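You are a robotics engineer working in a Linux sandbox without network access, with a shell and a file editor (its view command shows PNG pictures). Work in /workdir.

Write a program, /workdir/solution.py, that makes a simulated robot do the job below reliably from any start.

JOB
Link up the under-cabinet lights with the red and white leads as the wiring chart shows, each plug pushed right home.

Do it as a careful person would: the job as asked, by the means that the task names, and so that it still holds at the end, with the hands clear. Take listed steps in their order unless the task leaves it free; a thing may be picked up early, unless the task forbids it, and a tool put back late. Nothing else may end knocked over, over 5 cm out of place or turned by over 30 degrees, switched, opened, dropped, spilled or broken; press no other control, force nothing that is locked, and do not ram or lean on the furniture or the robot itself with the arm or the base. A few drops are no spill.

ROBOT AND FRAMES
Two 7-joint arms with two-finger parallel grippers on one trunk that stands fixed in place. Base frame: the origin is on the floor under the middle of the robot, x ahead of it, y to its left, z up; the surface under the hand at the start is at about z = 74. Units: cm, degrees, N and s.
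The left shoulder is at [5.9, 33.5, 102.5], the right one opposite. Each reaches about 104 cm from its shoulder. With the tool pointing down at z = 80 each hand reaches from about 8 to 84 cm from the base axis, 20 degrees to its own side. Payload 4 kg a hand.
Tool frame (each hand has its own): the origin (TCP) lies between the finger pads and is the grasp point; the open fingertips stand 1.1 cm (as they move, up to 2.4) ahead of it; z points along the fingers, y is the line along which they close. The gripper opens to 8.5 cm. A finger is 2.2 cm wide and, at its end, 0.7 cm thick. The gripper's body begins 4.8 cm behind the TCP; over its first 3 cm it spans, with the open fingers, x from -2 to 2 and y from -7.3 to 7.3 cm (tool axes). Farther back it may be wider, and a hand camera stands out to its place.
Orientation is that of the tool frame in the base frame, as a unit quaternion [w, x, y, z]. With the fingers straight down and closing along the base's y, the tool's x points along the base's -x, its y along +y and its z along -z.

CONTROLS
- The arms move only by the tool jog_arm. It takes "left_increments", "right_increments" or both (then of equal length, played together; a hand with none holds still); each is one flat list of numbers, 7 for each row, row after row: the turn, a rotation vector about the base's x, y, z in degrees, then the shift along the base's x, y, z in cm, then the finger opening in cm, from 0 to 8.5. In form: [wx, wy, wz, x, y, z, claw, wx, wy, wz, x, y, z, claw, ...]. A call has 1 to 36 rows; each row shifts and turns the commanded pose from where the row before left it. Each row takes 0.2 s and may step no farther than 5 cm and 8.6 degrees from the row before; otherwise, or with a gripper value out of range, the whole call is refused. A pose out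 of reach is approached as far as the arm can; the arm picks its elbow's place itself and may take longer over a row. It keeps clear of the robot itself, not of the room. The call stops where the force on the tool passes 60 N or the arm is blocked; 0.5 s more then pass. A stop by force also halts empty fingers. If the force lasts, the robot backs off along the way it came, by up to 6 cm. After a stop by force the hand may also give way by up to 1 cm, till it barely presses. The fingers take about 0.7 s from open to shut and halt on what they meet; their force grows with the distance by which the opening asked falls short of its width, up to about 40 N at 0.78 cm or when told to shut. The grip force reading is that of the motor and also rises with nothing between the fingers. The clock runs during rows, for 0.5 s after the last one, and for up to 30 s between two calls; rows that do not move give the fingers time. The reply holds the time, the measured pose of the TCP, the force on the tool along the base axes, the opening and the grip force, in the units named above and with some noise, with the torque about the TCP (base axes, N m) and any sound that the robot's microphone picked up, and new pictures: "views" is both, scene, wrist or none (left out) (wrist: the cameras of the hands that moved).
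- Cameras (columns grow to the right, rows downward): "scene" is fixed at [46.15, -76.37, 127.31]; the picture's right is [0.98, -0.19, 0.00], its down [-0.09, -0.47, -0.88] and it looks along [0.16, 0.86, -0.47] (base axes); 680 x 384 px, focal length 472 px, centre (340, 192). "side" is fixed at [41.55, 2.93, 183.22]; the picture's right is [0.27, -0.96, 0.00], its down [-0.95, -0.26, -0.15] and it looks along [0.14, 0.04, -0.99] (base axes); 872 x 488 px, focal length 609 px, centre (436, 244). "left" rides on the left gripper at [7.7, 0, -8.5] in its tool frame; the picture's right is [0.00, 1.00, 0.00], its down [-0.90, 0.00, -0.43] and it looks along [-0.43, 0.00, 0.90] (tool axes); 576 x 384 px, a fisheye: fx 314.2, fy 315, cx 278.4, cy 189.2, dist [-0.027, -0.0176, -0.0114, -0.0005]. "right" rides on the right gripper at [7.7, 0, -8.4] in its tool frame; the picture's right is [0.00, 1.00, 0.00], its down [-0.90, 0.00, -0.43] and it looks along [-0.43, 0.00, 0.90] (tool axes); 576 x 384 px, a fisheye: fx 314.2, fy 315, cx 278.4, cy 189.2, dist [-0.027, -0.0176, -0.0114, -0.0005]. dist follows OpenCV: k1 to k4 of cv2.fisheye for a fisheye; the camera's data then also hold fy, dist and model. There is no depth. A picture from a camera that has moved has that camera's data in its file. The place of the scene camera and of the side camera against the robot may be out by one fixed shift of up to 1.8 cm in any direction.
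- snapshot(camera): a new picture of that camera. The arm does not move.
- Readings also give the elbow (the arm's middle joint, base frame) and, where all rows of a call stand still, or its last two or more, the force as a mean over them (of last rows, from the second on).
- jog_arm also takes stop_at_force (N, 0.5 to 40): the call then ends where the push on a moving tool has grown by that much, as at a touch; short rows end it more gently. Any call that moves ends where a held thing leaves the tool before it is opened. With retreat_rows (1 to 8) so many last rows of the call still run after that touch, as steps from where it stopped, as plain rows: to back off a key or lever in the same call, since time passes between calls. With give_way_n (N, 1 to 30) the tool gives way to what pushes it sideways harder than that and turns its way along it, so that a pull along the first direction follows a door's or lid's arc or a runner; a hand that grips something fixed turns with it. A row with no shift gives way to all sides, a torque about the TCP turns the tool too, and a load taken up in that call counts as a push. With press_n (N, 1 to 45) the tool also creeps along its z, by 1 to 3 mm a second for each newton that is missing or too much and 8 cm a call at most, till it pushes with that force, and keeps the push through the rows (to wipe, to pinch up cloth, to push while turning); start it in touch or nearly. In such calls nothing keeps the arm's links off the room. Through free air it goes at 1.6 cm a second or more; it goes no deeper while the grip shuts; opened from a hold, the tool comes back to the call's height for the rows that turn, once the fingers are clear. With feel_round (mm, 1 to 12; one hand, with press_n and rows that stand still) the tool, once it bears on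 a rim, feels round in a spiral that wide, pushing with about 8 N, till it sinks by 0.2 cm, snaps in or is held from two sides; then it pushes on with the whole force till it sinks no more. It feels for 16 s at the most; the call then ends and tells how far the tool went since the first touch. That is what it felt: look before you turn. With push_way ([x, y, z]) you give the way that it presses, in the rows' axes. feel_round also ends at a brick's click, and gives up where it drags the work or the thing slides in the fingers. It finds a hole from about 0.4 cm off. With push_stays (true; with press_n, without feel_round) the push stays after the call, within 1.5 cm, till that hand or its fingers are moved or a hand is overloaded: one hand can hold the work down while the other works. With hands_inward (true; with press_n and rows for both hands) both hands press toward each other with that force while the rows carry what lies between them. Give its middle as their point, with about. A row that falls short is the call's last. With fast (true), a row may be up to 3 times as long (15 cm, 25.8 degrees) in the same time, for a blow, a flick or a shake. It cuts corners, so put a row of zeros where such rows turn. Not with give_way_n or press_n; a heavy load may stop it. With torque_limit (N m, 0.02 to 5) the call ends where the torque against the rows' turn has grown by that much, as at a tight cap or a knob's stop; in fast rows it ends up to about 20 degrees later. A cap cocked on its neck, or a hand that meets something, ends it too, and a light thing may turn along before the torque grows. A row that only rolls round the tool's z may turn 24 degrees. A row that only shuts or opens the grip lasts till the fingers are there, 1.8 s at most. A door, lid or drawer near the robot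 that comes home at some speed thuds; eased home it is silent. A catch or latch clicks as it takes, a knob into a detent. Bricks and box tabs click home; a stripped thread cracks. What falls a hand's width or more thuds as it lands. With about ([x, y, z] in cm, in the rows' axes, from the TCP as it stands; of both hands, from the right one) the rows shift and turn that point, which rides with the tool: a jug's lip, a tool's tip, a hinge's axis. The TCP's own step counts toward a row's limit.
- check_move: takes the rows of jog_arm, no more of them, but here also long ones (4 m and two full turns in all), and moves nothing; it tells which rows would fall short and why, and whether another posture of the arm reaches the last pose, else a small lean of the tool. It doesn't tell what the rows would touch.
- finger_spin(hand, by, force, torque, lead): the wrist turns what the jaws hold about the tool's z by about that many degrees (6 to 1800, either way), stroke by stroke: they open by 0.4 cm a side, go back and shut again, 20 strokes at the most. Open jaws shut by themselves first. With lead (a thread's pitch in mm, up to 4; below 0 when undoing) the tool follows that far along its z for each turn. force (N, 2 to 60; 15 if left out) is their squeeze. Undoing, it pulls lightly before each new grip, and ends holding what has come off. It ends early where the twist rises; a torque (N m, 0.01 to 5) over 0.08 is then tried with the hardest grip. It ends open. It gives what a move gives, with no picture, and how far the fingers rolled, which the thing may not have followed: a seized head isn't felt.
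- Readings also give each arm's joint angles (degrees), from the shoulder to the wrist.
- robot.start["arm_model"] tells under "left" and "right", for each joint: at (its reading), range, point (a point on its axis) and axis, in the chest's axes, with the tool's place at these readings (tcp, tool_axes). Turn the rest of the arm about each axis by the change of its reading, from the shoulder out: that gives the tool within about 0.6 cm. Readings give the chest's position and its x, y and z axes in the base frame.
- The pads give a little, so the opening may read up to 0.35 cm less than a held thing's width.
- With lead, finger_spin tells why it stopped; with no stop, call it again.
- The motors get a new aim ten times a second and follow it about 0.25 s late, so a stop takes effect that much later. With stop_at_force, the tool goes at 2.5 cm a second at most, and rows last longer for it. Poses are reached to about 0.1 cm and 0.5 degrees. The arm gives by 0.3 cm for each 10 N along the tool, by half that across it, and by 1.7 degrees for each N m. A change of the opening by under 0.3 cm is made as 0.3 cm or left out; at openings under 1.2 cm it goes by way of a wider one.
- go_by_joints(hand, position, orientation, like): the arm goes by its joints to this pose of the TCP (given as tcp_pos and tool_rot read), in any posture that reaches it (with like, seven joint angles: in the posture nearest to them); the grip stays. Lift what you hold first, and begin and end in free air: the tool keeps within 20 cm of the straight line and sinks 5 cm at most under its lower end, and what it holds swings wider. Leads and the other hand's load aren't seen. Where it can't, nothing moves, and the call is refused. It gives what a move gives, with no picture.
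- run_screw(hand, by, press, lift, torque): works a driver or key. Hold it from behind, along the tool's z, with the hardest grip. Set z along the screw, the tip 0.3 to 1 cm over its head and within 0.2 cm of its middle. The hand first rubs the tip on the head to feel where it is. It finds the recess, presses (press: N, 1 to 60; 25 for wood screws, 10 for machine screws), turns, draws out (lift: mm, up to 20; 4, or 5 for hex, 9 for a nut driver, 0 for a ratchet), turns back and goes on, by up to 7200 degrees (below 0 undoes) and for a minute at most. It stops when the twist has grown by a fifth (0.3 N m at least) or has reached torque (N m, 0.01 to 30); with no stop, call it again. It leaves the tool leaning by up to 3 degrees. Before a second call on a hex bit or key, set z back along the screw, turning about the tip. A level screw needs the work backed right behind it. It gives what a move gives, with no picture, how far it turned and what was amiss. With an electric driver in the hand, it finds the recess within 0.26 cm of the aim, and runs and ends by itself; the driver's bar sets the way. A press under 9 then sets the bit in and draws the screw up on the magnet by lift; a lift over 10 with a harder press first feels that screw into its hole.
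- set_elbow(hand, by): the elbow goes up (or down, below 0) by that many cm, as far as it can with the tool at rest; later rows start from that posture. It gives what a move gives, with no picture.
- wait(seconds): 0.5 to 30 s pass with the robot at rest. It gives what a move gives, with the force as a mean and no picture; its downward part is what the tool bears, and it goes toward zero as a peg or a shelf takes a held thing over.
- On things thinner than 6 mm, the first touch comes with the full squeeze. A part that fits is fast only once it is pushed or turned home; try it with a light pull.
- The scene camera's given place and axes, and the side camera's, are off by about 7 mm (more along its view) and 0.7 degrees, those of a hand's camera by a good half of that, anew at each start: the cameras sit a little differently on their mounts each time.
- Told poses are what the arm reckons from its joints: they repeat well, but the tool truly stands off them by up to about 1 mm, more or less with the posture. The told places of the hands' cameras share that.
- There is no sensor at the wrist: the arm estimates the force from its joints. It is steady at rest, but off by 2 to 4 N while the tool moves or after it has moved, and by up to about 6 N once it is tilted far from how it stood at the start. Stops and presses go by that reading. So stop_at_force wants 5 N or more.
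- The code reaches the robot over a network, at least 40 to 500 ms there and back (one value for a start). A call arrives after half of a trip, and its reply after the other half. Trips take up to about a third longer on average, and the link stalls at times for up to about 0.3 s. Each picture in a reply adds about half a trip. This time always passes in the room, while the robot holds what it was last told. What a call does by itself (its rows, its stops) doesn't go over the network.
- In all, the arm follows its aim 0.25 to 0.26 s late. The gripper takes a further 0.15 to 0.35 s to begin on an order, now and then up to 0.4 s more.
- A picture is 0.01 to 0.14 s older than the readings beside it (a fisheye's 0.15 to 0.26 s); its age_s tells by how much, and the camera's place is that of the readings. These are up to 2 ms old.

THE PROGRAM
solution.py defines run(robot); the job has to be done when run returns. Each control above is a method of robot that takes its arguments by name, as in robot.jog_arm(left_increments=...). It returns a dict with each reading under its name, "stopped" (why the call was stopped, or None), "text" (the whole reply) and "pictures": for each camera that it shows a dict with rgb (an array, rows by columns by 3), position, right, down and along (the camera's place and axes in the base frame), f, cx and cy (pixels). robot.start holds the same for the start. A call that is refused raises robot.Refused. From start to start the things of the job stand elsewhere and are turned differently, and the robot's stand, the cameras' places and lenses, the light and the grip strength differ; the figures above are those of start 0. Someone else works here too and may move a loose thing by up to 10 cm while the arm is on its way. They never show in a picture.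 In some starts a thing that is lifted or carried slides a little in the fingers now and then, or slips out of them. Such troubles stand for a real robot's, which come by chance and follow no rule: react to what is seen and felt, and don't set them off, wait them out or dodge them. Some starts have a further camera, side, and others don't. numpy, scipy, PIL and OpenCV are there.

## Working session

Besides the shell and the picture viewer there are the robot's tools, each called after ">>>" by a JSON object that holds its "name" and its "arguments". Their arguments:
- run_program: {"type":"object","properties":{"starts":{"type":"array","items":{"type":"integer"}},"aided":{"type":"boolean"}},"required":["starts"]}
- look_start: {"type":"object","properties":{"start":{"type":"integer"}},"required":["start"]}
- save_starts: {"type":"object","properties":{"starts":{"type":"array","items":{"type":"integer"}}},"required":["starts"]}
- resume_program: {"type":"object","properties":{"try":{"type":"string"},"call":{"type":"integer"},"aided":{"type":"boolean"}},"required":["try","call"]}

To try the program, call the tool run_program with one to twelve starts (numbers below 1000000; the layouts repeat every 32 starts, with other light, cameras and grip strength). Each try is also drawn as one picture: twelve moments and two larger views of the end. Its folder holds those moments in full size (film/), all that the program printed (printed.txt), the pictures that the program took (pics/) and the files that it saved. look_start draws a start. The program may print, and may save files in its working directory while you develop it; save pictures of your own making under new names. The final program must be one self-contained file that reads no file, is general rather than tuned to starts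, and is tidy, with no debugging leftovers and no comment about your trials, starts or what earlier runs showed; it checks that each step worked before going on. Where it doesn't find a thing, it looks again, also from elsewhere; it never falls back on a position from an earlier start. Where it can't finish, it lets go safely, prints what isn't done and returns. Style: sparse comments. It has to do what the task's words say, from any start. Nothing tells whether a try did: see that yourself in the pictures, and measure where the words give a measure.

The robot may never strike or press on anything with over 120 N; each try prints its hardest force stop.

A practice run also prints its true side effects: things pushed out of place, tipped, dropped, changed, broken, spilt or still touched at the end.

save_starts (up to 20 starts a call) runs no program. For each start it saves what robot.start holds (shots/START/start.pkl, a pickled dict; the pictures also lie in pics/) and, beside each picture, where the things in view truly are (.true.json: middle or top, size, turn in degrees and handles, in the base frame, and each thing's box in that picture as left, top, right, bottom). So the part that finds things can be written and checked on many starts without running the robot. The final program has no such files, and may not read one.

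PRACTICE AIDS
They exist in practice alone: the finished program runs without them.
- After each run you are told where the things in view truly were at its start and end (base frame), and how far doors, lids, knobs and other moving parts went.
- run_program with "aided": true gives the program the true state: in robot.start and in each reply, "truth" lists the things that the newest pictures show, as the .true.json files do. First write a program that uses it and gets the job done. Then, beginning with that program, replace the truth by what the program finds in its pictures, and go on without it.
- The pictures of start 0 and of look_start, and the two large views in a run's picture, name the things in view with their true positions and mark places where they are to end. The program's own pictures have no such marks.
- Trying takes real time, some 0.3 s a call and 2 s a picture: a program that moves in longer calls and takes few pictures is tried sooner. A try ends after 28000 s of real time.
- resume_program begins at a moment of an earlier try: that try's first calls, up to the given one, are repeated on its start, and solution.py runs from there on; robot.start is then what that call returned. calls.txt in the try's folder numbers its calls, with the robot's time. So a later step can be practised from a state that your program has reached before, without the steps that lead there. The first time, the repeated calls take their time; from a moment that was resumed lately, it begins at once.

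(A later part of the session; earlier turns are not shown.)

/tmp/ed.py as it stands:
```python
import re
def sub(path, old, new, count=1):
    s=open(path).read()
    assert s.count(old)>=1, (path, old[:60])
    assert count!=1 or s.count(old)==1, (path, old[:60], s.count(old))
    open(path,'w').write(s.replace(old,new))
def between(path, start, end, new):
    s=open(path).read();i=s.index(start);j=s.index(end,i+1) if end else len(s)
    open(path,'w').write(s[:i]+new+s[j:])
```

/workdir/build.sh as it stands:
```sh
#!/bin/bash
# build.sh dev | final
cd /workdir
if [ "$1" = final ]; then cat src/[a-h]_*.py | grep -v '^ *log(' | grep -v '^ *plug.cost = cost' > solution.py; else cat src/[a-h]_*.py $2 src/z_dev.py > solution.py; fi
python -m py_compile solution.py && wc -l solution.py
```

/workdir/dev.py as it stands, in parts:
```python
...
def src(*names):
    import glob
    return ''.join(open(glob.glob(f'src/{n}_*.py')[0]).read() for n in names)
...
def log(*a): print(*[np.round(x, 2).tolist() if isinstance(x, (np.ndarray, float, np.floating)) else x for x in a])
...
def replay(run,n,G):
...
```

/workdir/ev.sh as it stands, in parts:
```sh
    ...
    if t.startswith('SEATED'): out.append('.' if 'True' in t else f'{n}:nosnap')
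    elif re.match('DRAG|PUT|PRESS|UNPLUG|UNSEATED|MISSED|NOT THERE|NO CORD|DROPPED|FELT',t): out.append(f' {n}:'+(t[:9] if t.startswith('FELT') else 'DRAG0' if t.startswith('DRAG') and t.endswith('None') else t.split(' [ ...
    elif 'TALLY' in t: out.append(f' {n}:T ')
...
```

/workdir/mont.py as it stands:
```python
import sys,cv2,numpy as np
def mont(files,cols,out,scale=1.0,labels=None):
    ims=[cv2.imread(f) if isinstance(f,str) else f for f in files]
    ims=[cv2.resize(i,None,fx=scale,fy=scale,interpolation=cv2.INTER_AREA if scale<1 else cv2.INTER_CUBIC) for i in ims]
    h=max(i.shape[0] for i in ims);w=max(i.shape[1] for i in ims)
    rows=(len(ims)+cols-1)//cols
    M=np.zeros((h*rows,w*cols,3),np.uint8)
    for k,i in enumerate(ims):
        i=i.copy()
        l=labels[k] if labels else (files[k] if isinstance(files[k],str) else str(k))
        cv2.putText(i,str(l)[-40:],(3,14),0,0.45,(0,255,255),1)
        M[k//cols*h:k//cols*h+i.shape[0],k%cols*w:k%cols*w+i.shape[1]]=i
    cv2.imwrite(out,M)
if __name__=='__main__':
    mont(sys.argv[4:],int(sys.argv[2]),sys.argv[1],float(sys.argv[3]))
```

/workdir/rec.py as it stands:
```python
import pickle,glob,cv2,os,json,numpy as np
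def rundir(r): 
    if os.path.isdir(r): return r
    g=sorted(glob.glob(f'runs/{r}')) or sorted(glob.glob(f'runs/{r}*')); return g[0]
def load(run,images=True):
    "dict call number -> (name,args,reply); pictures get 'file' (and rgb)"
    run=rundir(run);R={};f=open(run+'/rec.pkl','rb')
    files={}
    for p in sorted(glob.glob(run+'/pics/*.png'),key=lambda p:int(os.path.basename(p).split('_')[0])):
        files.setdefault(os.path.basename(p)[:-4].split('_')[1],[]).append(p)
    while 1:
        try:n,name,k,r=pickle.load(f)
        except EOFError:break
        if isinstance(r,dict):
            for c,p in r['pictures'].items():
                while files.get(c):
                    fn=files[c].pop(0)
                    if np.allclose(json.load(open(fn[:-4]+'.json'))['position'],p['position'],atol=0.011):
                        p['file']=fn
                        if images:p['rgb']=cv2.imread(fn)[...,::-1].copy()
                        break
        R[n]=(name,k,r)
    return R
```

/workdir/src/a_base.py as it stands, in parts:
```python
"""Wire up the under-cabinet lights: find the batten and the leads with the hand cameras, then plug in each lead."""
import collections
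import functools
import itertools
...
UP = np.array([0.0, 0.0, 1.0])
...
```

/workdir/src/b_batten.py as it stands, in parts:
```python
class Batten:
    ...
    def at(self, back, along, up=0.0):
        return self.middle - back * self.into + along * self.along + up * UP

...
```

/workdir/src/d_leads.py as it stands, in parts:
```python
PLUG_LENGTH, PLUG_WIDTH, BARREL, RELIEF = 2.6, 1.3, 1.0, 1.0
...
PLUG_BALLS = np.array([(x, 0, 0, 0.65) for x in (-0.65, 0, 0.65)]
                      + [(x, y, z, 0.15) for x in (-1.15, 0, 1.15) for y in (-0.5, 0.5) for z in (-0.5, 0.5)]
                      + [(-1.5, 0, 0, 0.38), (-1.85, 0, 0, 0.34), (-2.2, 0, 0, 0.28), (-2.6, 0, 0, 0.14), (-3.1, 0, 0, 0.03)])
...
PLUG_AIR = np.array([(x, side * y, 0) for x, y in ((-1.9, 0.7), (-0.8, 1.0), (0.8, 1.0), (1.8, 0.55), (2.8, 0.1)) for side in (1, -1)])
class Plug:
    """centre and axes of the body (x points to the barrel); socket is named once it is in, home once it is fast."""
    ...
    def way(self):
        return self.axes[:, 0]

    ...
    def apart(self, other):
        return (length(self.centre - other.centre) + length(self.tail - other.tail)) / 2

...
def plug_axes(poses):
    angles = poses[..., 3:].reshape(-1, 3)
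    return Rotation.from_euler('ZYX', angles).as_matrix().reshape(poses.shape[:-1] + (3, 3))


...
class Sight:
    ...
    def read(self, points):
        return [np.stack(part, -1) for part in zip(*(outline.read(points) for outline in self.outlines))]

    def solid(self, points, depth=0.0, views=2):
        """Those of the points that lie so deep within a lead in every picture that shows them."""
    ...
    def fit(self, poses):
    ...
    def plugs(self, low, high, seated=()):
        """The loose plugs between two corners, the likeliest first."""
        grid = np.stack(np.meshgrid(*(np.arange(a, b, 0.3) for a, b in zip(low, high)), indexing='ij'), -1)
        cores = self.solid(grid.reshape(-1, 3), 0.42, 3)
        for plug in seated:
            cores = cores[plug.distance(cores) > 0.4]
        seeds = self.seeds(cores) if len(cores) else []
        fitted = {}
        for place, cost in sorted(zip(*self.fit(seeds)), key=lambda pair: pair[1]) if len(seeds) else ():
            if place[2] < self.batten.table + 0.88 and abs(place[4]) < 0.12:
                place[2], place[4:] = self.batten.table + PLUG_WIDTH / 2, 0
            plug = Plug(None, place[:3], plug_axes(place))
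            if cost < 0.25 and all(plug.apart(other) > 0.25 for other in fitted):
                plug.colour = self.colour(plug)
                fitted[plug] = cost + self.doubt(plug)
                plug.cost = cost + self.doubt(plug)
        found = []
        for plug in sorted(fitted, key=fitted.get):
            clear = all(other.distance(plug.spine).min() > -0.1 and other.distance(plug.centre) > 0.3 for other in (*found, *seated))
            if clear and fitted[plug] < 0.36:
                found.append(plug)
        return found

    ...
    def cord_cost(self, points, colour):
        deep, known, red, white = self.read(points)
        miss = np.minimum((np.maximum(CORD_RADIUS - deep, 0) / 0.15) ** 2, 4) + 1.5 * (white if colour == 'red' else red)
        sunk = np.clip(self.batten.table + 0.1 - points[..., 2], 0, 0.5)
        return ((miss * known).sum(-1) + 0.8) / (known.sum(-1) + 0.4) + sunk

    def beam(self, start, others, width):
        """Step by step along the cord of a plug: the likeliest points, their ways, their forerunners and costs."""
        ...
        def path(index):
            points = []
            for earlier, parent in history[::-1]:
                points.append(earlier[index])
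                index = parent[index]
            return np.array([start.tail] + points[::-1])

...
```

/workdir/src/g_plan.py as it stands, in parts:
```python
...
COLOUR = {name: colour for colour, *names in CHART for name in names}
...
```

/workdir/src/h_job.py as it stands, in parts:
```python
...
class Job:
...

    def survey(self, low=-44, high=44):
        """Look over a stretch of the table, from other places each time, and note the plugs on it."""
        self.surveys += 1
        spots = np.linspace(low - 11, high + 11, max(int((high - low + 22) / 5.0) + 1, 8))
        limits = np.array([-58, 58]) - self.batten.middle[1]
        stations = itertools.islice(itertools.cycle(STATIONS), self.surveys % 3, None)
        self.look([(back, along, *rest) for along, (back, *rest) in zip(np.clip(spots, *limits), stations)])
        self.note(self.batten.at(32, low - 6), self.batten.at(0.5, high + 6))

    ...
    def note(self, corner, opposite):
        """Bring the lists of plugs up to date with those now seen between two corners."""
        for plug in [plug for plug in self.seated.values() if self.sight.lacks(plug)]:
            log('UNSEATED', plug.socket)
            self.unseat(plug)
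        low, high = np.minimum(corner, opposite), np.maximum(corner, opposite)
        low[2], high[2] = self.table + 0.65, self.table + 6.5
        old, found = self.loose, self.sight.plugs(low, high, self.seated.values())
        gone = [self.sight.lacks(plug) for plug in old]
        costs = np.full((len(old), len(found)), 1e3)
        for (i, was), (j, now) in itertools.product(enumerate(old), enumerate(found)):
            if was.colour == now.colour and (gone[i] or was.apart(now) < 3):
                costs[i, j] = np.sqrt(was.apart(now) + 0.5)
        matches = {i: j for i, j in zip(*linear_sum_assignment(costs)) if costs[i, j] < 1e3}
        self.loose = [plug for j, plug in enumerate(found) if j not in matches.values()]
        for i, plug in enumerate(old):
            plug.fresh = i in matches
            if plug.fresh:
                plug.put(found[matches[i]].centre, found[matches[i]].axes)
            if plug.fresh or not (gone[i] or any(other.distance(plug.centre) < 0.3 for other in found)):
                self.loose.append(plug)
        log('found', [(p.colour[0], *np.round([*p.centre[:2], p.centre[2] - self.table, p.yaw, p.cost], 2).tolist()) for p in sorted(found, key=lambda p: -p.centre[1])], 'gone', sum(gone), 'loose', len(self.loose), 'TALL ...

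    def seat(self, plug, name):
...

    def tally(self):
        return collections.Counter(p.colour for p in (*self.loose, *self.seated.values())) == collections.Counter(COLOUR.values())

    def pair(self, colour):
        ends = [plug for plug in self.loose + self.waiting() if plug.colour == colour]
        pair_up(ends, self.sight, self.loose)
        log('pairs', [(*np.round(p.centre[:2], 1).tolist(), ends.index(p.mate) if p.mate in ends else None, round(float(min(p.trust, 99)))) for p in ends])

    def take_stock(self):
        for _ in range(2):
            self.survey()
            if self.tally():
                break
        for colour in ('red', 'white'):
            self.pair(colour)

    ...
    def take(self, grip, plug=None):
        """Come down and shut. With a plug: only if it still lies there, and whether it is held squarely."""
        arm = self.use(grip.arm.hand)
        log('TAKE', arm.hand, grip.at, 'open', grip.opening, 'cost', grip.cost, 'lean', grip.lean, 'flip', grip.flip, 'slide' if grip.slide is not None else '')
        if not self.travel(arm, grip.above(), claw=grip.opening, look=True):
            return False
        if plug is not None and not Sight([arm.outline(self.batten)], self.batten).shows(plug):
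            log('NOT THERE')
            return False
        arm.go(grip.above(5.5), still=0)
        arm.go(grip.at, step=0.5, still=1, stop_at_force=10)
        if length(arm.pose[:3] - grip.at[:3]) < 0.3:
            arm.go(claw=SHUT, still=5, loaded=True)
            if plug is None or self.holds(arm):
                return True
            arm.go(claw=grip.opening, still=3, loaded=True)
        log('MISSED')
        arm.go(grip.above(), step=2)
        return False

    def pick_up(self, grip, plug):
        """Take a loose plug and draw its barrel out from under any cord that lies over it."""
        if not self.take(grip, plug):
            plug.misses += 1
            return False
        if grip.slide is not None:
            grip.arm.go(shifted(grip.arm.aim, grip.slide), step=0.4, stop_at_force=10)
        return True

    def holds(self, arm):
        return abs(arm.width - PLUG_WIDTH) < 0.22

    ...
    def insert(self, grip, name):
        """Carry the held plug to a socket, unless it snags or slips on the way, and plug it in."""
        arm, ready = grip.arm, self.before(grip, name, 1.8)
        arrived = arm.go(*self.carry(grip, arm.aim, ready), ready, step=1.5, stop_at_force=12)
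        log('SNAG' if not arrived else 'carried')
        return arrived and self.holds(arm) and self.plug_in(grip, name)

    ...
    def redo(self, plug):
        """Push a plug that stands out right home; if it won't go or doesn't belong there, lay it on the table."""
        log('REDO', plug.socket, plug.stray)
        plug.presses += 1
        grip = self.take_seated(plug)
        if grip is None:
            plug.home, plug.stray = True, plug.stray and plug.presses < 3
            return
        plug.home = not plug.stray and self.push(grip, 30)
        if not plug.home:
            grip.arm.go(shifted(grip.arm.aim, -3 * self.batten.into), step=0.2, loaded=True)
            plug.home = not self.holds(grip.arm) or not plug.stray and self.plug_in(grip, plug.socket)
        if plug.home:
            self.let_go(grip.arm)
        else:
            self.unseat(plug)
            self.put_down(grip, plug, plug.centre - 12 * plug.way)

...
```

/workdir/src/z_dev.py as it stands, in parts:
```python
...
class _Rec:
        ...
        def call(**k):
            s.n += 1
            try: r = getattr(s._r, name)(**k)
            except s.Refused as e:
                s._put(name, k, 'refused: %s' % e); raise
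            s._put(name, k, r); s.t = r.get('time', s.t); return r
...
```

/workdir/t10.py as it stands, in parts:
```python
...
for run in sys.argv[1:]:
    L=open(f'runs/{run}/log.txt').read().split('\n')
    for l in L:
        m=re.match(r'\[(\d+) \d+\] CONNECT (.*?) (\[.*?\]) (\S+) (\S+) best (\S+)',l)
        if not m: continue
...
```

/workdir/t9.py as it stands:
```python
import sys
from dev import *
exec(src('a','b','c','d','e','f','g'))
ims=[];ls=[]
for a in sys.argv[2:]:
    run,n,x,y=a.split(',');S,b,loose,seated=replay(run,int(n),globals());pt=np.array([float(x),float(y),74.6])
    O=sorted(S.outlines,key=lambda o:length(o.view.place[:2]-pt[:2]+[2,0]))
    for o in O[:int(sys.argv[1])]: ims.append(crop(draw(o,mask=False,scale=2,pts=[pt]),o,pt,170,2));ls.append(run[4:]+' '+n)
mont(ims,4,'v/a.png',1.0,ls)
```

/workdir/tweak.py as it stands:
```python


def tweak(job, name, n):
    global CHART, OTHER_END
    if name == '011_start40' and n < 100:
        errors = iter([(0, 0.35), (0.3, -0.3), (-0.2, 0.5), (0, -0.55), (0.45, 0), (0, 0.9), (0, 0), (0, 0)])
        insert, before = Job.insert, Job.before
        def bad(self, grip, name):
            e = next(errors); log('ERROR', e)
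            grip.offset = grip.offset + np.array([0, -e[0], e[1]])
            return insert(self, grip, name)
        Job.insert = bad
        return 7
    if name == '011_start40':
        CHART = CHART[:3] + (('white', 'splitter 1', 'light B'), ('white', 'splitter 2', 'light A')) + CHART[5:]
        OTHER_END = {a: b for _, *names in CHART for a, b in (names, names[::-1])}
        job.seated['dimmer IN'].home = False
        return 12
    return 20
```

>>> {"name": "resume_program", "arguments": {"try": "011_start49", "call": 212}}

```text
start 49: the program ran to its end; ended at 1549 s after 368 calls; force stops 0; side effects: none; picture: runs/014_start49/film.png
truly, at the start (base frame, cm): link lead middle [56.2, 31.2, 74.2]; barrel plug middle [67.1, 34.0, 74.6], turned -88.0 degrees; barrel plug middle [67.3, 29.2, 74.6], turned -88.0 degrees; link lead middle [57.2, 13.3, 74.2]; barrel plug middle [67.6, 17.2, 74.6], turned -82.0 degrees; barrel plug middle [68.3, 12.5, 74.6], turned -82.0 degrees; link lead middle [54.7, 0.8, 74.2]; barrel plug middle [65.1, 4.8, 74.6], turned -81.0 degrees; barrel plug middle [65.9, 0.0, 74.6], turned -81.0 degrees; link lead middle [54.0, -12.4, 74.2]; barrel plug middle [63.4, -6.4, 74.6], turned -70.0 degrees; barrel plug middle [65.1, -10.9, 74.6], turned -70.0 degrees; link lead middle [50.9, -22.7, 74.4]; barrel plug middle [62.1, -19.9, 74.6], turned -89.0 degrees; barrel plug middle [61.5, -24.7, 74.6], turned -89.0 degrees; link lead middle [50.0, -28.7, 74.3]
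truly, at the end (base frame, cm): link lead middle [61.5, 19.5, 76.2]; barrel plug middle [71.4, 24.5, 78.1], turned -89.0 degrees; barrel plug middle [71.4, 18.8, 78.1], turned -90.0 degrees; link lead middle [60.6, 12.8, 76.3]; barrel plug middle [71.3, 15.2, 78.2], turned -90.0 degrees; barrel plug middle [71.3, 10.0, 78.1], turned -90.0 degrees; link lead middle [63.8, -8.2, 77.2]; barrel plug middle [71.3, 6.4, 78.1], turned -89.0 degrees; barrel plug middle [71.4, -21.8, 78.1], turned -90.0 degrees; link lead middle [61.1, -7.4, 76.0]; barrel plug middle [71.4, -0.2, 78.1], turned -90.0 degrees; barrel plug middle [71.4, -14.6, 78.1], turned -90.0 degrees; link lead middle [61.9, -16.6, 76.4]; barrel plug middle [71.3, -8.2, 78.1], turned -89.0 degrees; barrel plug middle [71.4, -18.2, 78.1], turned -90.0 degrees; link lead middle [61.2, -28.1, 76.0]
checked True
```

```bash
cd /workdir && sed -i "s/re.match('DRAG|PUT|PRESS|UNPLUG|/re.match('DRAG|PUT|REDO|SNAG|PRESS|UNPLUG|/" ev.sh && ./ev.sh 013; ./ev.sh 014; grep 'REDO\|pushed\|FELT\|SEATED\|PUT\|SNAG\|RESUMED\|DRAG\|OUT \[\|WIRING\|CONNECT\|pop\|MISSED\|pairs' runs/013_start40/log.txt | cut -c1-250
```

```text
013_start40 [340 2038]  0:REDO_dimmer_IN_False 13:pop OUT -0.08..0.02 WIRING ok 29 61:REDO_light_A_True 72:pop 73:PUT 78:REDO_light_B_True 85:T 91:pop 92:PUT 106:T 141:MISSED 164:MISSED 193:DRAG 223:MISSED 246:MISSED 275:DRAG ..
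014_start49 [368 1549]  30:DRAG 50:T 75:T 100:T 118:DRAG .... 245:DRAG ... OUT -0.13..0.07 WIRING ok 31
[0 0] RESUMED 011_start40 380
[0 0] REDO dimmer IN False
[12 1132] pushed 30 -0.04
[13 1137] left go [67.94, 19.99, 80.24, -0.09, 6.31, 0.46] off [0.06, -0.05, 0.02, 0.09, 0.57, -0.46] F [0.9, -1.8, 0.1] w 1.27  ['heard: pop']
[15 1143] pushed 18 0.37
[16 1146] pushed 30 -0.04
[36 1193] OUT [-0.03, -0.0, -0.03, -0.03, -0.03, -0.05, -0.05, -0.05, -0.08, -0.0, -0.0, 0.02, -0.0, 0.02]
[61 1259] WIRING [('driver OUT', 'sensor IN', 99), ('sensor OUT', 'dimmer IN', 99), ('dimmer OUT', 'splitter IN', 99), ('splitter 1', 'light A', 29), ('splitter 2', 'light B', 29), ('splitter 3', 'light C', 30), ('splitter 4', 'light D', 30)]
[61 1259] REDO light A True
[72 1297] left go [67.89, 9.73, 80.18, 0.05, 7.0, 0.0] off [0.02, 0.02, 0.07, -0.17, 0.11, -0.11] F [-0.7, 0.5, 2.1] w 1.27  ['heard: pop']
[73 1297] PUT [57.69, 10.97, 76.73, 0.05, 7.0, 0.0]
[78 1314] REDO light B True
[91 1349] left go [67.89, 1.73, 80.18, 0.05, 7.0, 0.0] off [0.02, 0.02, 0.07, -0.03, 0.22, 0.34] F [-1.4, -0.7, 1.1] w 1.27  ['heard: pop']
[92 1349] PUT [56.19, 1.97, 76.73, 0.05, 7.0, 0.0]
[130 1453] pairs []
[130 1453] pairs [(60.6, 12.5, 2, 40), (57.7, 3.7, 3, 40), (71.5, -4.7, 0, 40), (71.5, -8.3, 1, 40)]
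[135 1470] CONNECT light B [60.54, 12.47, 74.68] 13.43 0.0 best 0.0
[141 1483] MISSED
[153 1515] pairs [(60.6, 12.4, 2, 38), (57.7, 3.7, 3, 38), (71.5, -4.7, 0, 38), (71.5, -8.3, 1, 38)]
[158 1531] CONNECT light B [60.59, 12.4, 74.68] 16.4 0.0 best 0.0
[164 1543] MISSED
[176 1575] pairs [(60.6, 12.4, 2, 39), (57.6, 3.7, 3, 39), (71.5, -4.7, 0, 39), (71.5, -8.3, 1, 39)]
[181 1590] CONNECT light B [60.56, 12.41, 74.68] 18.84 0.0 best None
[192 1621] pairs [(60.5, 12.4, 2, 43), (57.7, 3.7, 3, 43), (71.5, -4.7, 0, 43), (71.5, -8.3, 1, 43)]
[193 1621] DRAG [60.52, 12.42, 74.99] [-5.24, -1.45, -0.0] 6.3
[212 1680] pairs [(60.6, 12.4, 2, 30), (57.7, 3.7, 3, 30), (71.5, -4.7, 0, 30), (71.5, -8.3, 1, 30)]
[217 1696] CONNECT light B [60.54, 12.44, 74.68] 14.23 0.0 best 0.0
[223 1708] MISSED
[235 1740] pairs [(60.6, 12.3, 2, 45), (57.7, 3.7, 3, 45), (71.5, -4.7, 0, 45), (71.5, -8.3, 1, 45)]
[240 1755] CONNECT light B [60.59, 12.28, 74.68] 16.68 0.0 best 0.0
[246 1767] MISSED
[258 1800] pairs [(60.6, 12.2, 2, 40), (57.7, 3.7, 3, 40), (71.5, -4.7, 0, 40), (71.5, -8.3, 1, 40)]
[263 1815] CONNECT light B [60.57, 12.24, 74.68] 14.34 0.0 best None
[274 1846] pairs [(60.6, 12.2, 2, 49), (57.7, 3.7, 3, 49), (71.5, -4.7, 0, 49), (71.5, -8.3, 1, 49)]
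[275 1846] DRAG [60.62, 12.23, 74.96] [-5.34, -1.26, -0.0] 3.3
[294 1901] pairs [(55.0, 12.0, 2, 24), (57.7, 3.9, 3, 24), (71.5, -4.7, 0, 24), (71.5, -8.3, 1, 24)]
[299 1914] CONNECT light B [54.97, 11.94, 74.68] 55.99 0.0 best 0.0
[307 1944] pushed 18 0.19
[308 1947] pushed 30 0.18
[311 1952] SEATED light B True
[320 1977] pairs [(58.1, 4.4, 1, 99), (71.5, -8.3, 0, 99)]
[326 1996] CONNECT light A [58.11, 4.39, 74.68] 14.53 0.0 best 0.18
[335 2026] pushed 18 0.44
[336 2030] pushed 30 -0.14
[339 2035] SEATED light A True
```

```bash
cd /workdir && sed -n '/^\[135 /,/^\[141 /p;/^\[158 /,/^\[164 /p;/^\[193 /,/^\[201 /p;/^\[217 /,/^\[223 /p' runs/013_start40/log.txt | grep -v ' trace\|8\.[45][0-9]*  $' | cut -c1-230; python t9.py 4 013_start40,135,60.54,12.47 013_start40,158,60.54,12.47  013_start40,217,60.54,12.47
```

```text
[135 1470] SIGHT 5 
[135 1470] found [('w', 60.54, 12.47, 0.65, 13.43, 0.32)] gone 0 loose 2 
[135 1470] CONNECT light B [60.54, 12.47, 74.68] 13.43 0.0 best 0.0
[136 1470] TAKE left [59.96, 12.33, 76.77, 13.43, 7.0, 0.0] open 2.6 cost 0.0 lean 7 flip 0 
[137 1474] left go [59.13, 12.13, 83.72, 13.43, 7.0, 0.0] off [0.01, 0.01, -0.01, -0.22, 0.01, -0.24] F [-2.5, -1.0, 2.0] w 2.55  
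[138 1475] left go [59.31, 12.17, 82.23, 13.43, 7.0, 0.0] off [-0.03, -0.0, -0.07, -0.22, 0.02, -0.12] F [-1.1, -1.0, 1.6] w 2.55  
[139 1478] left go [59.96, 12.33, 76.77, 13.43, 7.0, 0.0] off [-0.1, -0.01, 0.04, -0.22, 0.02, -0.12] F [0.7, -0.9, 0.1] w 2.55 {'stop_at_force': 10} 
[140 1481] left go [59.96, 12.33, 76.77, 13.43, 7.0, 0.0] off [-0.08, -0.02, 0.1, -0.22, 0.01, -0.24] F [0.8, -1.3, 1.4] w 1.79  
[141 1483] left go [59.96, 12.33, 76.77, 13.43, 7.0, 0.0] off [-0.1, 0.0, -0.01, -0.22, 0.01, -0.24] F [0.5, -2.2, 0.7] w 2.6  
[158 1531] SIGHT 5 
[158 1531] found [('w', 60.59, 12.4, 0.65, 16.4, 0.29)] gone 0 loose 2 
[158 1531] CONNECT light B [60.59, 12.4, 74.68] 16.4 0.0 best 0.0
[159 1531] TAKE left [60.02, 12.23, 76.77, 16.4, 7.0, 0.0] open 2.6 cost 0.0 lean 7 flip 0 
[160 1535] left go [59.2, 11.99, 83.72, 16.4, 7.0, 0.0] off [-0.02, -0.01, -0.02, 0.07, -0.16, 0.05] F [-0.7, -1.3, -0.7] w 2.65  
[161 1536] left go [59.37, 12.04, 82.23, 16.4, 7.0, 0.0] off [-0.02, 0.02, -0.07, 0.07, -0.16, 0.05] F [-2.4, -1.0, 0.8] w 2.65  
[162 1539] left go [60.02, 12.23, 76.77, 16.4, 7.0, 0.0] off [-0.07, 0.1, 0.05, 0.07, -0.04, 0.04] F [0.2, -0.2, 2.1] w 2.65 {'stop_at_force': 10} 
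[163 1542] left go [60.02, 12.23, 76.77, 16.4, 7.0, 0.0] off [-0.06, 0.1, 0.09, 0.07, -0.04, 0.04] F [0.3, -0.2, 2.5] w 1.85  
[164 1543] left go [60.02, 12.23, 76.77, 16.4, 7.0, 0.0] off [-0.06, 0.1, 0.09, 0.07, -0.04, 0.04] F [0.3, -0.5, 2.1] w 2.6  
[193 1621] DRAG [60.52, 12.42, 74.99] [-5.24, -1.45, -0.0] 6.3
[193 1621] TAKE left [57.55, 8.69, 77.81, 133.89, 0.0, 0.0] open 2.0 cost 0.31 lean 0 flip 0 
[194 1628] left go [57.55, 8.69, 84.81, 133.89, 0.0, 0.0] off [-0.0, 0.03, 0.04, -0.41, -0.15, 0.06] F [0.1, -0.7, 0.4] w 2.03  
[195 1629] left go [57.55, 8.69, 83.31, 133.89, 0.0, 0.0] off [0.01, 0.0, -0.03, 0.1, -0.19, 0.17] F [0.3, -1.9, -2.1] w 2.03  
[196 1633] left go [57.55, 8.69, 77.81, 133.89, 0.0, 0.0] off [0.02, -0.01, -0.04, 0.11, -0.04, 0.11] F [-0.6, 0.2, 2.4] w 2.03 {'stop_at_force': 10} 
[197 1635] left go [57.55, 8.69, 77.81, 133.89, 0.0, 0.0] off [-0.0, -0.05, -0.03, 0.21, -0.02, -0.26] F [-0.2, 0.9, 2.1] w 0.0  
[198 1643] left go [49.21, 9.29, 76.85, 103.89, 0.0, 0.0] off [-0.13, 0.03, -0.13, 0.4, 0.21, -0.27] F [-2.0, -1.2, -0.3] w 0.0 {'stop_at_force': 12} 
[199 1645] left go [49.21, 9.29, 76.85, 103.89, 0.0, 0.0] off [-0.12, 0.03, -0.12, 0.4, 0.21, -0.27] F [-2.0, -1.1, -0.2] w 2.0  
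[200 1646] left go [49.2, 9.28, 78.85, 103.89, 0.0, 0.0] off [-0.09, 0.05, -0.09, 0.4, 0.21, -0.27] F [0.1, 0.1, 0.0] w 2.0  
[201 1648] left go [49.18, 9.25, 83.85, 103.89, 0.0, 0.0] off [-0.08, 0.05, -0.14, 0.4, 0.21, -0.27] F [-1.4, 0.7, -0.1] w 2.0  
[217 1696] SIGHT 5 
[217 1696] found [('w', 60.54, 12.44, 0.65, 14.23, 0.32)] gone 0 loose 2 
[217 1696] CONNECT light B [60.54, 12.44, 74.68] 14.23 0.0 best 0.0
[218 1696] TAKE left [59.96, 12.3, 76.77, 14.23, 7.0, 0.0] open 2.6 cost 0.0 lean 7 flip 0 
[219 1699] left go [59.14, 12.09, 83.72, 14.23, 7.0, 0.0] off [-0.01, 0.05, 0.06, -0.2, 0.02, -0.17] F [-1.9, -2.2, 1.0] w 2.6  
[220 1701] left go [59.31, 12.13, 82.23, 14.23, 7.0, 0.0] off [0.01, -0.01, -0.05, -0.17, 0.31, 0.25] F [-2.1, -0.4, 0.9] w 2.6  
[221 1704] left go [59.96, 12.3, 76.77, 14.23, 7.0, 0.0] off [-0.04, -0.09, -0.01, -0.17, 0.31, 0.25] F [-0.6, 0.9, 0.8] w 2.6 {'stop_at_force': 10} 
[222 1706] left go [59.96, 12.3, 76.77, 14.23, 7.0, 0.0] off [-0.03, -0.08, 0.02, -0.17, 0.31, 0.25] F [-0.4, 1.1, 1.2] w 1.85  
[223 1708] left go [59.96, 12.3, 76.77, 14.23, 7.0, 0.0] off [-0.03, -0.08, 0.02, -0.17, 0.31, 0.25] F [-0.7, 0.8, 0.7] w 2.68  
```

View /workdir/v/a.png

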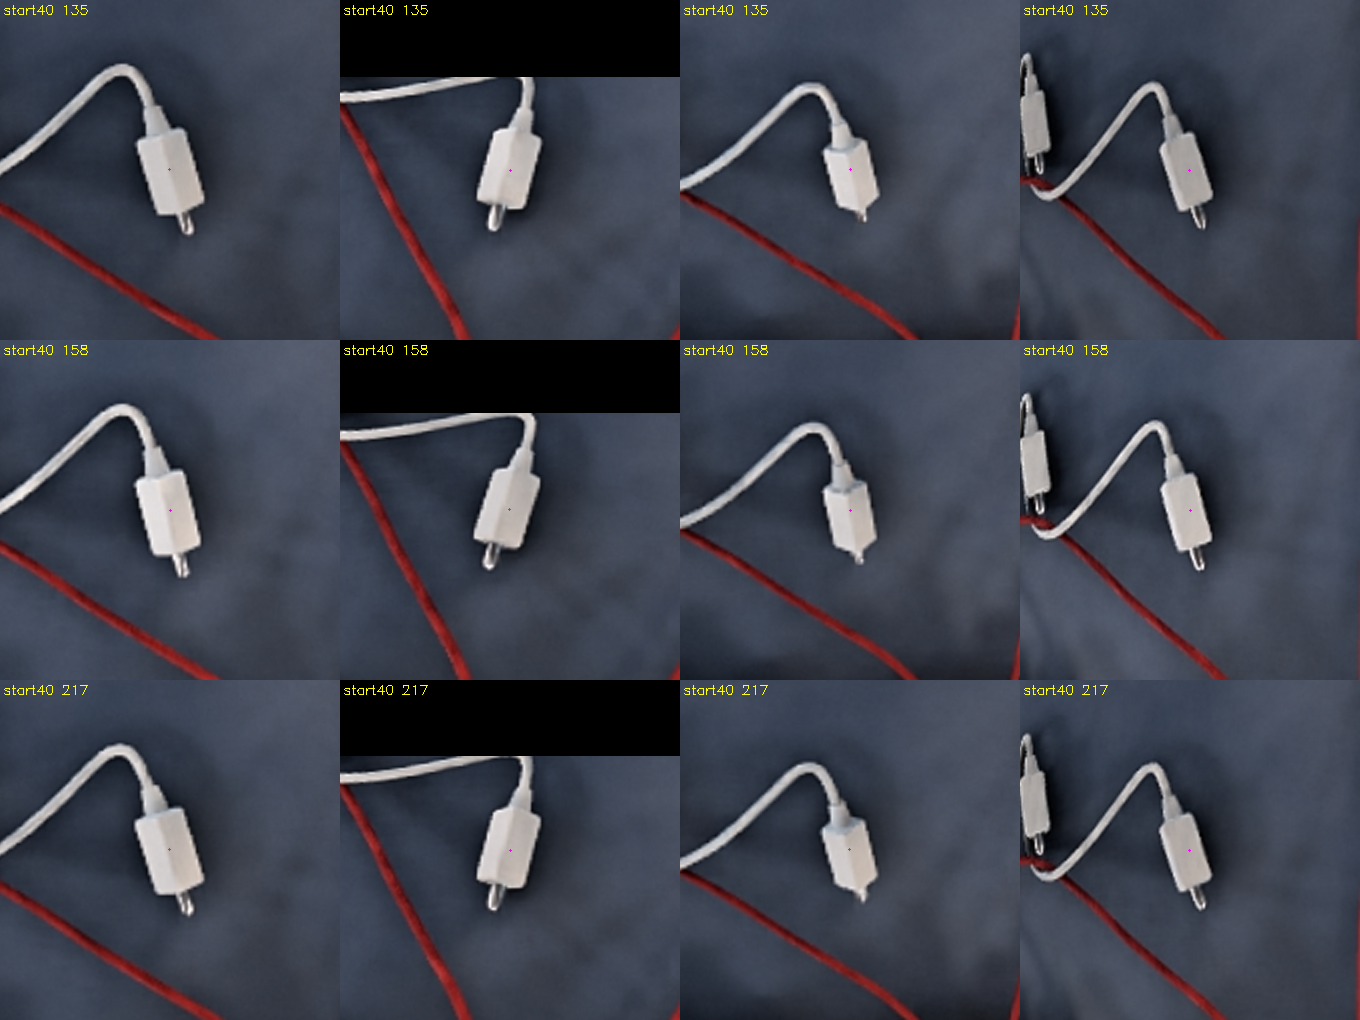

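```bash
cd /workdir && grep 'found' runs/013_start40/log.txt | cut -c1-200 | sed -n '4,12p'; cat > t11.py <<'E'
import sys
from dev import *
exec(src('a','b','c','d','e','f','g'))
def parts(S,plug):
    attitude = 0.15 * abs(plug.way[2]) + 0.03 * min(plug.centre[2] - S.batten.table - PLUG_WIDTH / 2, 2)
    unseen = (S.read(plug.centre + PLUG_BALLS[:, :3] @ plug.axes.T)[1].sum(-1) < 2).mean()
    filled = len(S.solid(plug.centre + PLUG_AIR @ plug.axes.T, 0.0, 0)) / len(PLUG_AIR)
    relief = S.cord_cost(plug.tail + np.array([[0.6], [0.3], [0.0]]) * plug.way, plug.colour).mean()
    cord = next(itertools.islice(S.beam(plug, (), 30), 7, None))[3][0] / 8
    return np.array([attitude , 0.5 * unseen , 0.15 * filled , 0.1 * relief , 0.1 * cord])
for n in (130,135,158,192,217):
    S,b,loose,seated=replay('013_start40',n,globals())
    P=np.array([[60.55,12.4,b.table+z,0.25,0,r] for z,r in ((0.65,0),(0.9,0),(0.9,0.7),(0.9,-0.7))])
    Q,c=S.fit(P)
    for q,cc in zip(Q,c):
        p=Plug('white',q[:3],plug_axes(q));log(n,q[:3]-[0,0,b.table],np.degrees(q[3:]),cc,parts(S,p))
E
python t11.py
```

```text
[85 1335] found [] gone 1 loose 0 TALLY
[106 1391] found [('w', 57.67, 3.72, 0.65, 12.06, 0.31)] gone 1 loose 1 TALLY
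[130 1453] found [('w', 60.61, 12.46, 0.95, 14.27, 0.29), ('w', 57.68, 3.74, 0.96, 7.85, 0.34)] gone 0 loose 2 
[135 1470] found [('w', 60.54, 12.47, 0.65, 13.43, 0.32)] gone 0 loose 2 
[153 1515] found [('w', 60.6, 12.4, 0.65, 16.25, 0.27), ('w', 57.65, 3.72, 0.89, 11.15, 0.35)] gone 0 loose 2 
[158 1531] found [('w', 60.59, 12.4, 0.65, 16.4, 0.29)] gone 0 loose 2 
[176 1575] found [('w', 60.56, 12.44, 0.65, 15.06, 0.24), ('w', 57.65, 3.67, 0.88, 12.05, 0.36)] gone 0 loose 2 
[181 1590] found [('w', 60.56, 12.41, 0.65, 18.84, 0.27)] gone 0 loose 2 
[192 1621] found [('w', 60.52, 12.42, 0.96, 15.48, 0.27), ('w', 57.65, 3.69, 0.89, 12.31, 0.36)] gone 0 loose 2 
130 [60.61, 12.46, 0.94] [13.77, 0.58, 44.27] 0.04 [0.01, 0.0, 0.0, 0.01, 0.23]
130 [60.62, 12.45, 0.94] [13.77, 0.34, 44.76] 0.04 [0.01, 0.0, 0.0, 0.01, 0.22]
130 [60.6, 12.46, 0.95] [13.9, 0.4, 44.57] 0.04 [0.01, 0.0, 0.0, 0.01, 0.22]
130 [60.61, 12.47, 0.95] [14.35, -0.29, -42.91] 0.04 [0.01, 0.0, 0.0, 0.01, 0.22]
135 [60.54, 12.48, 0.9] [13.61, 1.84, 42.51] 0.04 [0.01, 0.0, 0.0, 0.03, 0.24]
135 [60.52, 12.46, 0.87] [13.31, 1.79, 32.92] 0.05 [0.01, 0.0, 0.0, 0.03, 0.24]
135 [60.55, 12.46, 0.9] [13.35, 1.89, 45.81] 0.04 [0.01, 0.0, 0.0, 0.03, 0.24]
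135 [60.54, 12.47, 0.88] [14.34, 2.01, -38.72] 0.02 [0.01, 0.0, 0.0, 0.02, 0.24]
158 [60.58, 12.41, 0.87] [11.59, 2.4, -30.51] 0.03 [0.01, 0.0, 0.0, 0.02, 0.24]
158 [60.57, 12.42, 0.87] [11.77, 2.38, -31.41] 0.03 [0.01, 0.0, 0.0, 0.02, 0.24]
158 [60.57, 12.4, 0.91] [10.88, 1.33, 51.63] 0.04 [0.01, 0.0, 0.0, 0.03, 0.24]
158 [60.57, 12.41, 0.87] [11.65, 2.64, -32.01] 0.03 [0.01, 0.0, 0.0, 0.02, 0.24]
192 [60.52, 12.42, 0.95] [15.46, 1.71, -40.84] 0.02 [0.01, 0.0, 0.0, 0.02, 0.22]
192 [60.52, 12.43, 0.95] [15.63, 2.06, -40.4] 0.02 [0.01, 0.0, 0.0, 0.02, 0.23]
192 [60.55, 12.44, 0.94] [15.57, 2.13, 42.29] 0.02 [0.01, 0.0, 0.0, 0.01, 0.22]
192 [60.5, 12.42, 0.96] [15.39, 1.54, -40.91] 0.03 [0.01, 0.0, 0.0, 0.02, 0.23]
217 [60.53, 12.44, 0.89] [14.13, 1.48, -32.75] 0.04 [0.01, 0.0, 0.0, 0.03, 0.24]
217 [60.53, 12.44, 0.88] [14.12, 1.72, -32.34] 0.04 [0.01, 0.0, 0.0, 0.03, 0.24]
217 [60.56, 12.43, 0.91] [13.74, 1.9, 48.81] 0.03 [0.01, 0.0, 0.0, 0.02, 0.24]
217 [60.53, 12.44, 0.88] [14.04, 1.65, -33.86] 0.04 [0.01, 0.0, 0.0, 0.03, 0.24]
```

```bash
cd /workdir && cat > /tmp/e2.py <<'E'
import sys;sys.path.insert(0,'/tmp')
from ed import *
H='src/h_job.py';F='src/f_grasp.py';D='src/d_leads.py'
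sub(D,'''"""The loose plugs between two corners, the likeliest first."""''','''"""What may be loose plugs between two corners, the likeliest first, each with the doubt about it."""''')
sub(D,"if place[2] < self.batten.table + 0.88 and abs(place[4]) < 0.12:","if place[2] < self.batten.table + 0.88 and abs(place[4]) < 0.12 and abs(np.sin(2 * place[5])) < 0.8:")
sub(D,"        found = []\n","        found = {}\n")
sub(D,"""            if clear and fitted[plug] < 0.36:
                found.append(plug)""","""            if clear and fitted[plug] < 0.55:
                found[plug] = fitted[plug]""")
sub(H,'''    def survey(self, low=-44, high=44):
        """Look over a stretch of the table, from other places each time, and note the plugs on it."""''','''    def survey(self, low=-44, high=44):
        """Look over a stretch of the table, from other places each time, and note the plugs; returns the doubtful ones."""''')
sub(H,"        self.note(self.batten.at(32, low - 6), self.batten.at(0.5, high + 6))","        return self.note(self.batten.at(32, low - 6), self.batten.at(0.5, high + 6))")
sub(H,'''"""Bring the lists of plugs up to date with those now seen between two corners."""''','''"""Bring the lists of plugs up to date with those now seen between two corners; returns the doubtful ones."""''')
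sub(H,"""        old, found = self.loose, self.sight.plugs(low, high, self.seated.values())
""","""        old, doubts = self.loose, self.sight.plugs(low, high, self.seated.values())
        found = [plug for plug, doubt in doubts.items() if doubt < 0.36 or any(plug.apart(was) < 0.8 for was in old)]
""")
sub(H,"""'TALLY' if not self.tally() else '')
""","""'TALLY' if not self.tally() else '', 'doubtful', [(*np.round(p.centre[:2], 1).tolist(), round(float(d), 2)) for p, d in doubts.items() if p not in found])
        return [plug for plug in doubts if plug not in found]
""")
between(H,"    def tally(self):","    def pair(self",'''    def missing(self, colour):
        known = [plug.colour for plug in (*self.loose, *self.seated.values())]
        return list(COLOUR.values()).count(colour) - known.count(colour)

    def tally(self):
        return not self.missing('red') and not self.missing('white')

''')
sub(H,"""        for _ in range(2):
            self.survey()
            if self.tally():
                break
""","""        self.survey()
        for plug in self.survey() if not self.tally() else ():
            if self.missing(plug.colour) > 0:
                self.loose.append(plug)
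""")
sub('src/a_base.py',"import collections\n","")
sub(H,"""            if plug is None or self.holds(arm):
                return True
""","""            if plug is None or self.holds(arm) and (arm.width < PLUG_WIDTH + 0.22 or grip.cost < 0.6):
                return True
""")
sub(H,"and whether it is held squarely.","and whether it is held, with nothing else.")
sub(H,"""        if grip.slide is not None:
""","""        # A plug that rests on an edge is held across its corners, and its middle is as much higher as it is wider.
        grip.offset += max(self.table + grip.arm.width / 2 - plug.centre[2], 0) * UP @ grip.arm.axes
        if grip.slide is not None:
""")
sub(H,"return abs(arm.width - PLUG_WIDTH) < 0.22","return PLUG_WIDTH - 0.22 < arm.width < 1.5 * PLUG_WIDTH")
sub(H,"plug.centre - 12 * plug.way","plug.centre - 7 * plug.way")
E
python /tmp/e2.py && ./build.sh dev && cat > t12.py <<'E'
import sys,re
from dev import *
exec(src('a','b','c','d','e','f','g'))
for run in sys.argv[1:]:
    L=open(f'runs/{run}/log.txt').read().split('\n')
    for l in L:
        m=re.match(r'\[(\d+) \d+\] CONNECT (.*?) (\[.*?\]) (\S+) (\S+) best (\S+)',l)
        if not m: continue
        n=int(m.group(1));S,b,loose,seated=replay(run,n,globals())
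        c=np.array(eval(m.group(3)))
        P=np.array([[*c,np.radians(float(m.group(4))),0,r] for r in (0.0,)])
        Q,cc=S.fit(P);q=Q[0];print(run,n,round(q[2]-b.table,2),np.round(np.degrees(q[4:])),round(cc[0],2),flush=True)
E
python t12.py 011_start38 011_start48 010_start34 | awk '{printf "%s %s %s %s | ", $3,$4,$5,$6} END {print ""}'
```

```text
1313 solution.py
0.64 [ 0. -2.] | 0.63 [ 1. -1.] | 0.66 [ 0. -1.] | 0.64 [-0. -3.] 0.02 | 0.67 [3. 3.] 0.0 | 0.64 [-1. 2.] 0.0 | 0.64 [-0. -2.] 0.01 | 0.68 [ 1. -3.] | 0.64 [-1. -2.] 0.0 | 0.63 [-1. -1.] 0.0 | 0.64 [ 0. -0.] | 0.64 [-0. -0.] 0.01 | 0.66 [-1. -1.] 0.01 | 0.63 [-0. -0.] 0.01 | 0.64 [-1. -3.] 0.01 | 0.63 [1. 4.] 0.01 | 0.67 [ 3. -3.] | 0.65 [ 1. -3.] | 0.66 [ 2. -6.] | 0.66 [ 1. -1.] | 0.63 [-1. -3.] 0.01 | 0.63 [ 1. -4.] | 0.65 [ 1. -4.] | 0.63 [ 0. -0.] | 0.63 [-0. -5.] 0.0 | 0.64 [ 1. -2.] | 0.64 [-0. 1.] 0.0 | 0.66 [ 1. -5.] | 0.65 [-1. -3.] 0.0 | 0.74 [ 7. -5.] | 0.69 [1. 1.] 0.01 | 0.65 [0. 1.] 0.01 | 0.65 [ 1. -0.] | 0.64 [-0. -5.] 0.0 | 0.72 [ 0. -0.] | 0.68 [2. 3.] 0.01 | 0.64 [-1. -5.] 0.0 | 0.64 [ 2. -6.] | 0.64 [ 0. -1.] | 0.66 [ 1. -2.] | 0.64 [-0. 2.] 0.0 | 0.66 [-1. 1.] 0.0 | 0.64 [ 0. -4.] | 0.66 [0. 0.] 0.01 | 
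```

```bash
cd /workdir && sed -i 's/abs(place\[4\]) < 0.12 and abs(np.sin(2 \* place\[5\])) < 0.8:/abs(place[4]) < 0.08 and abs(np.sin(2 * place[5])) < 0.6:/' src/d_leads.py && ./build.sh dev
rm -rf runs/011_start{37,43,45,46,50}/pics; df -h /workdir | tail -1
```

```text
1313 solution.py
/dev/vda        252G  3.6G   78G   5% /
```

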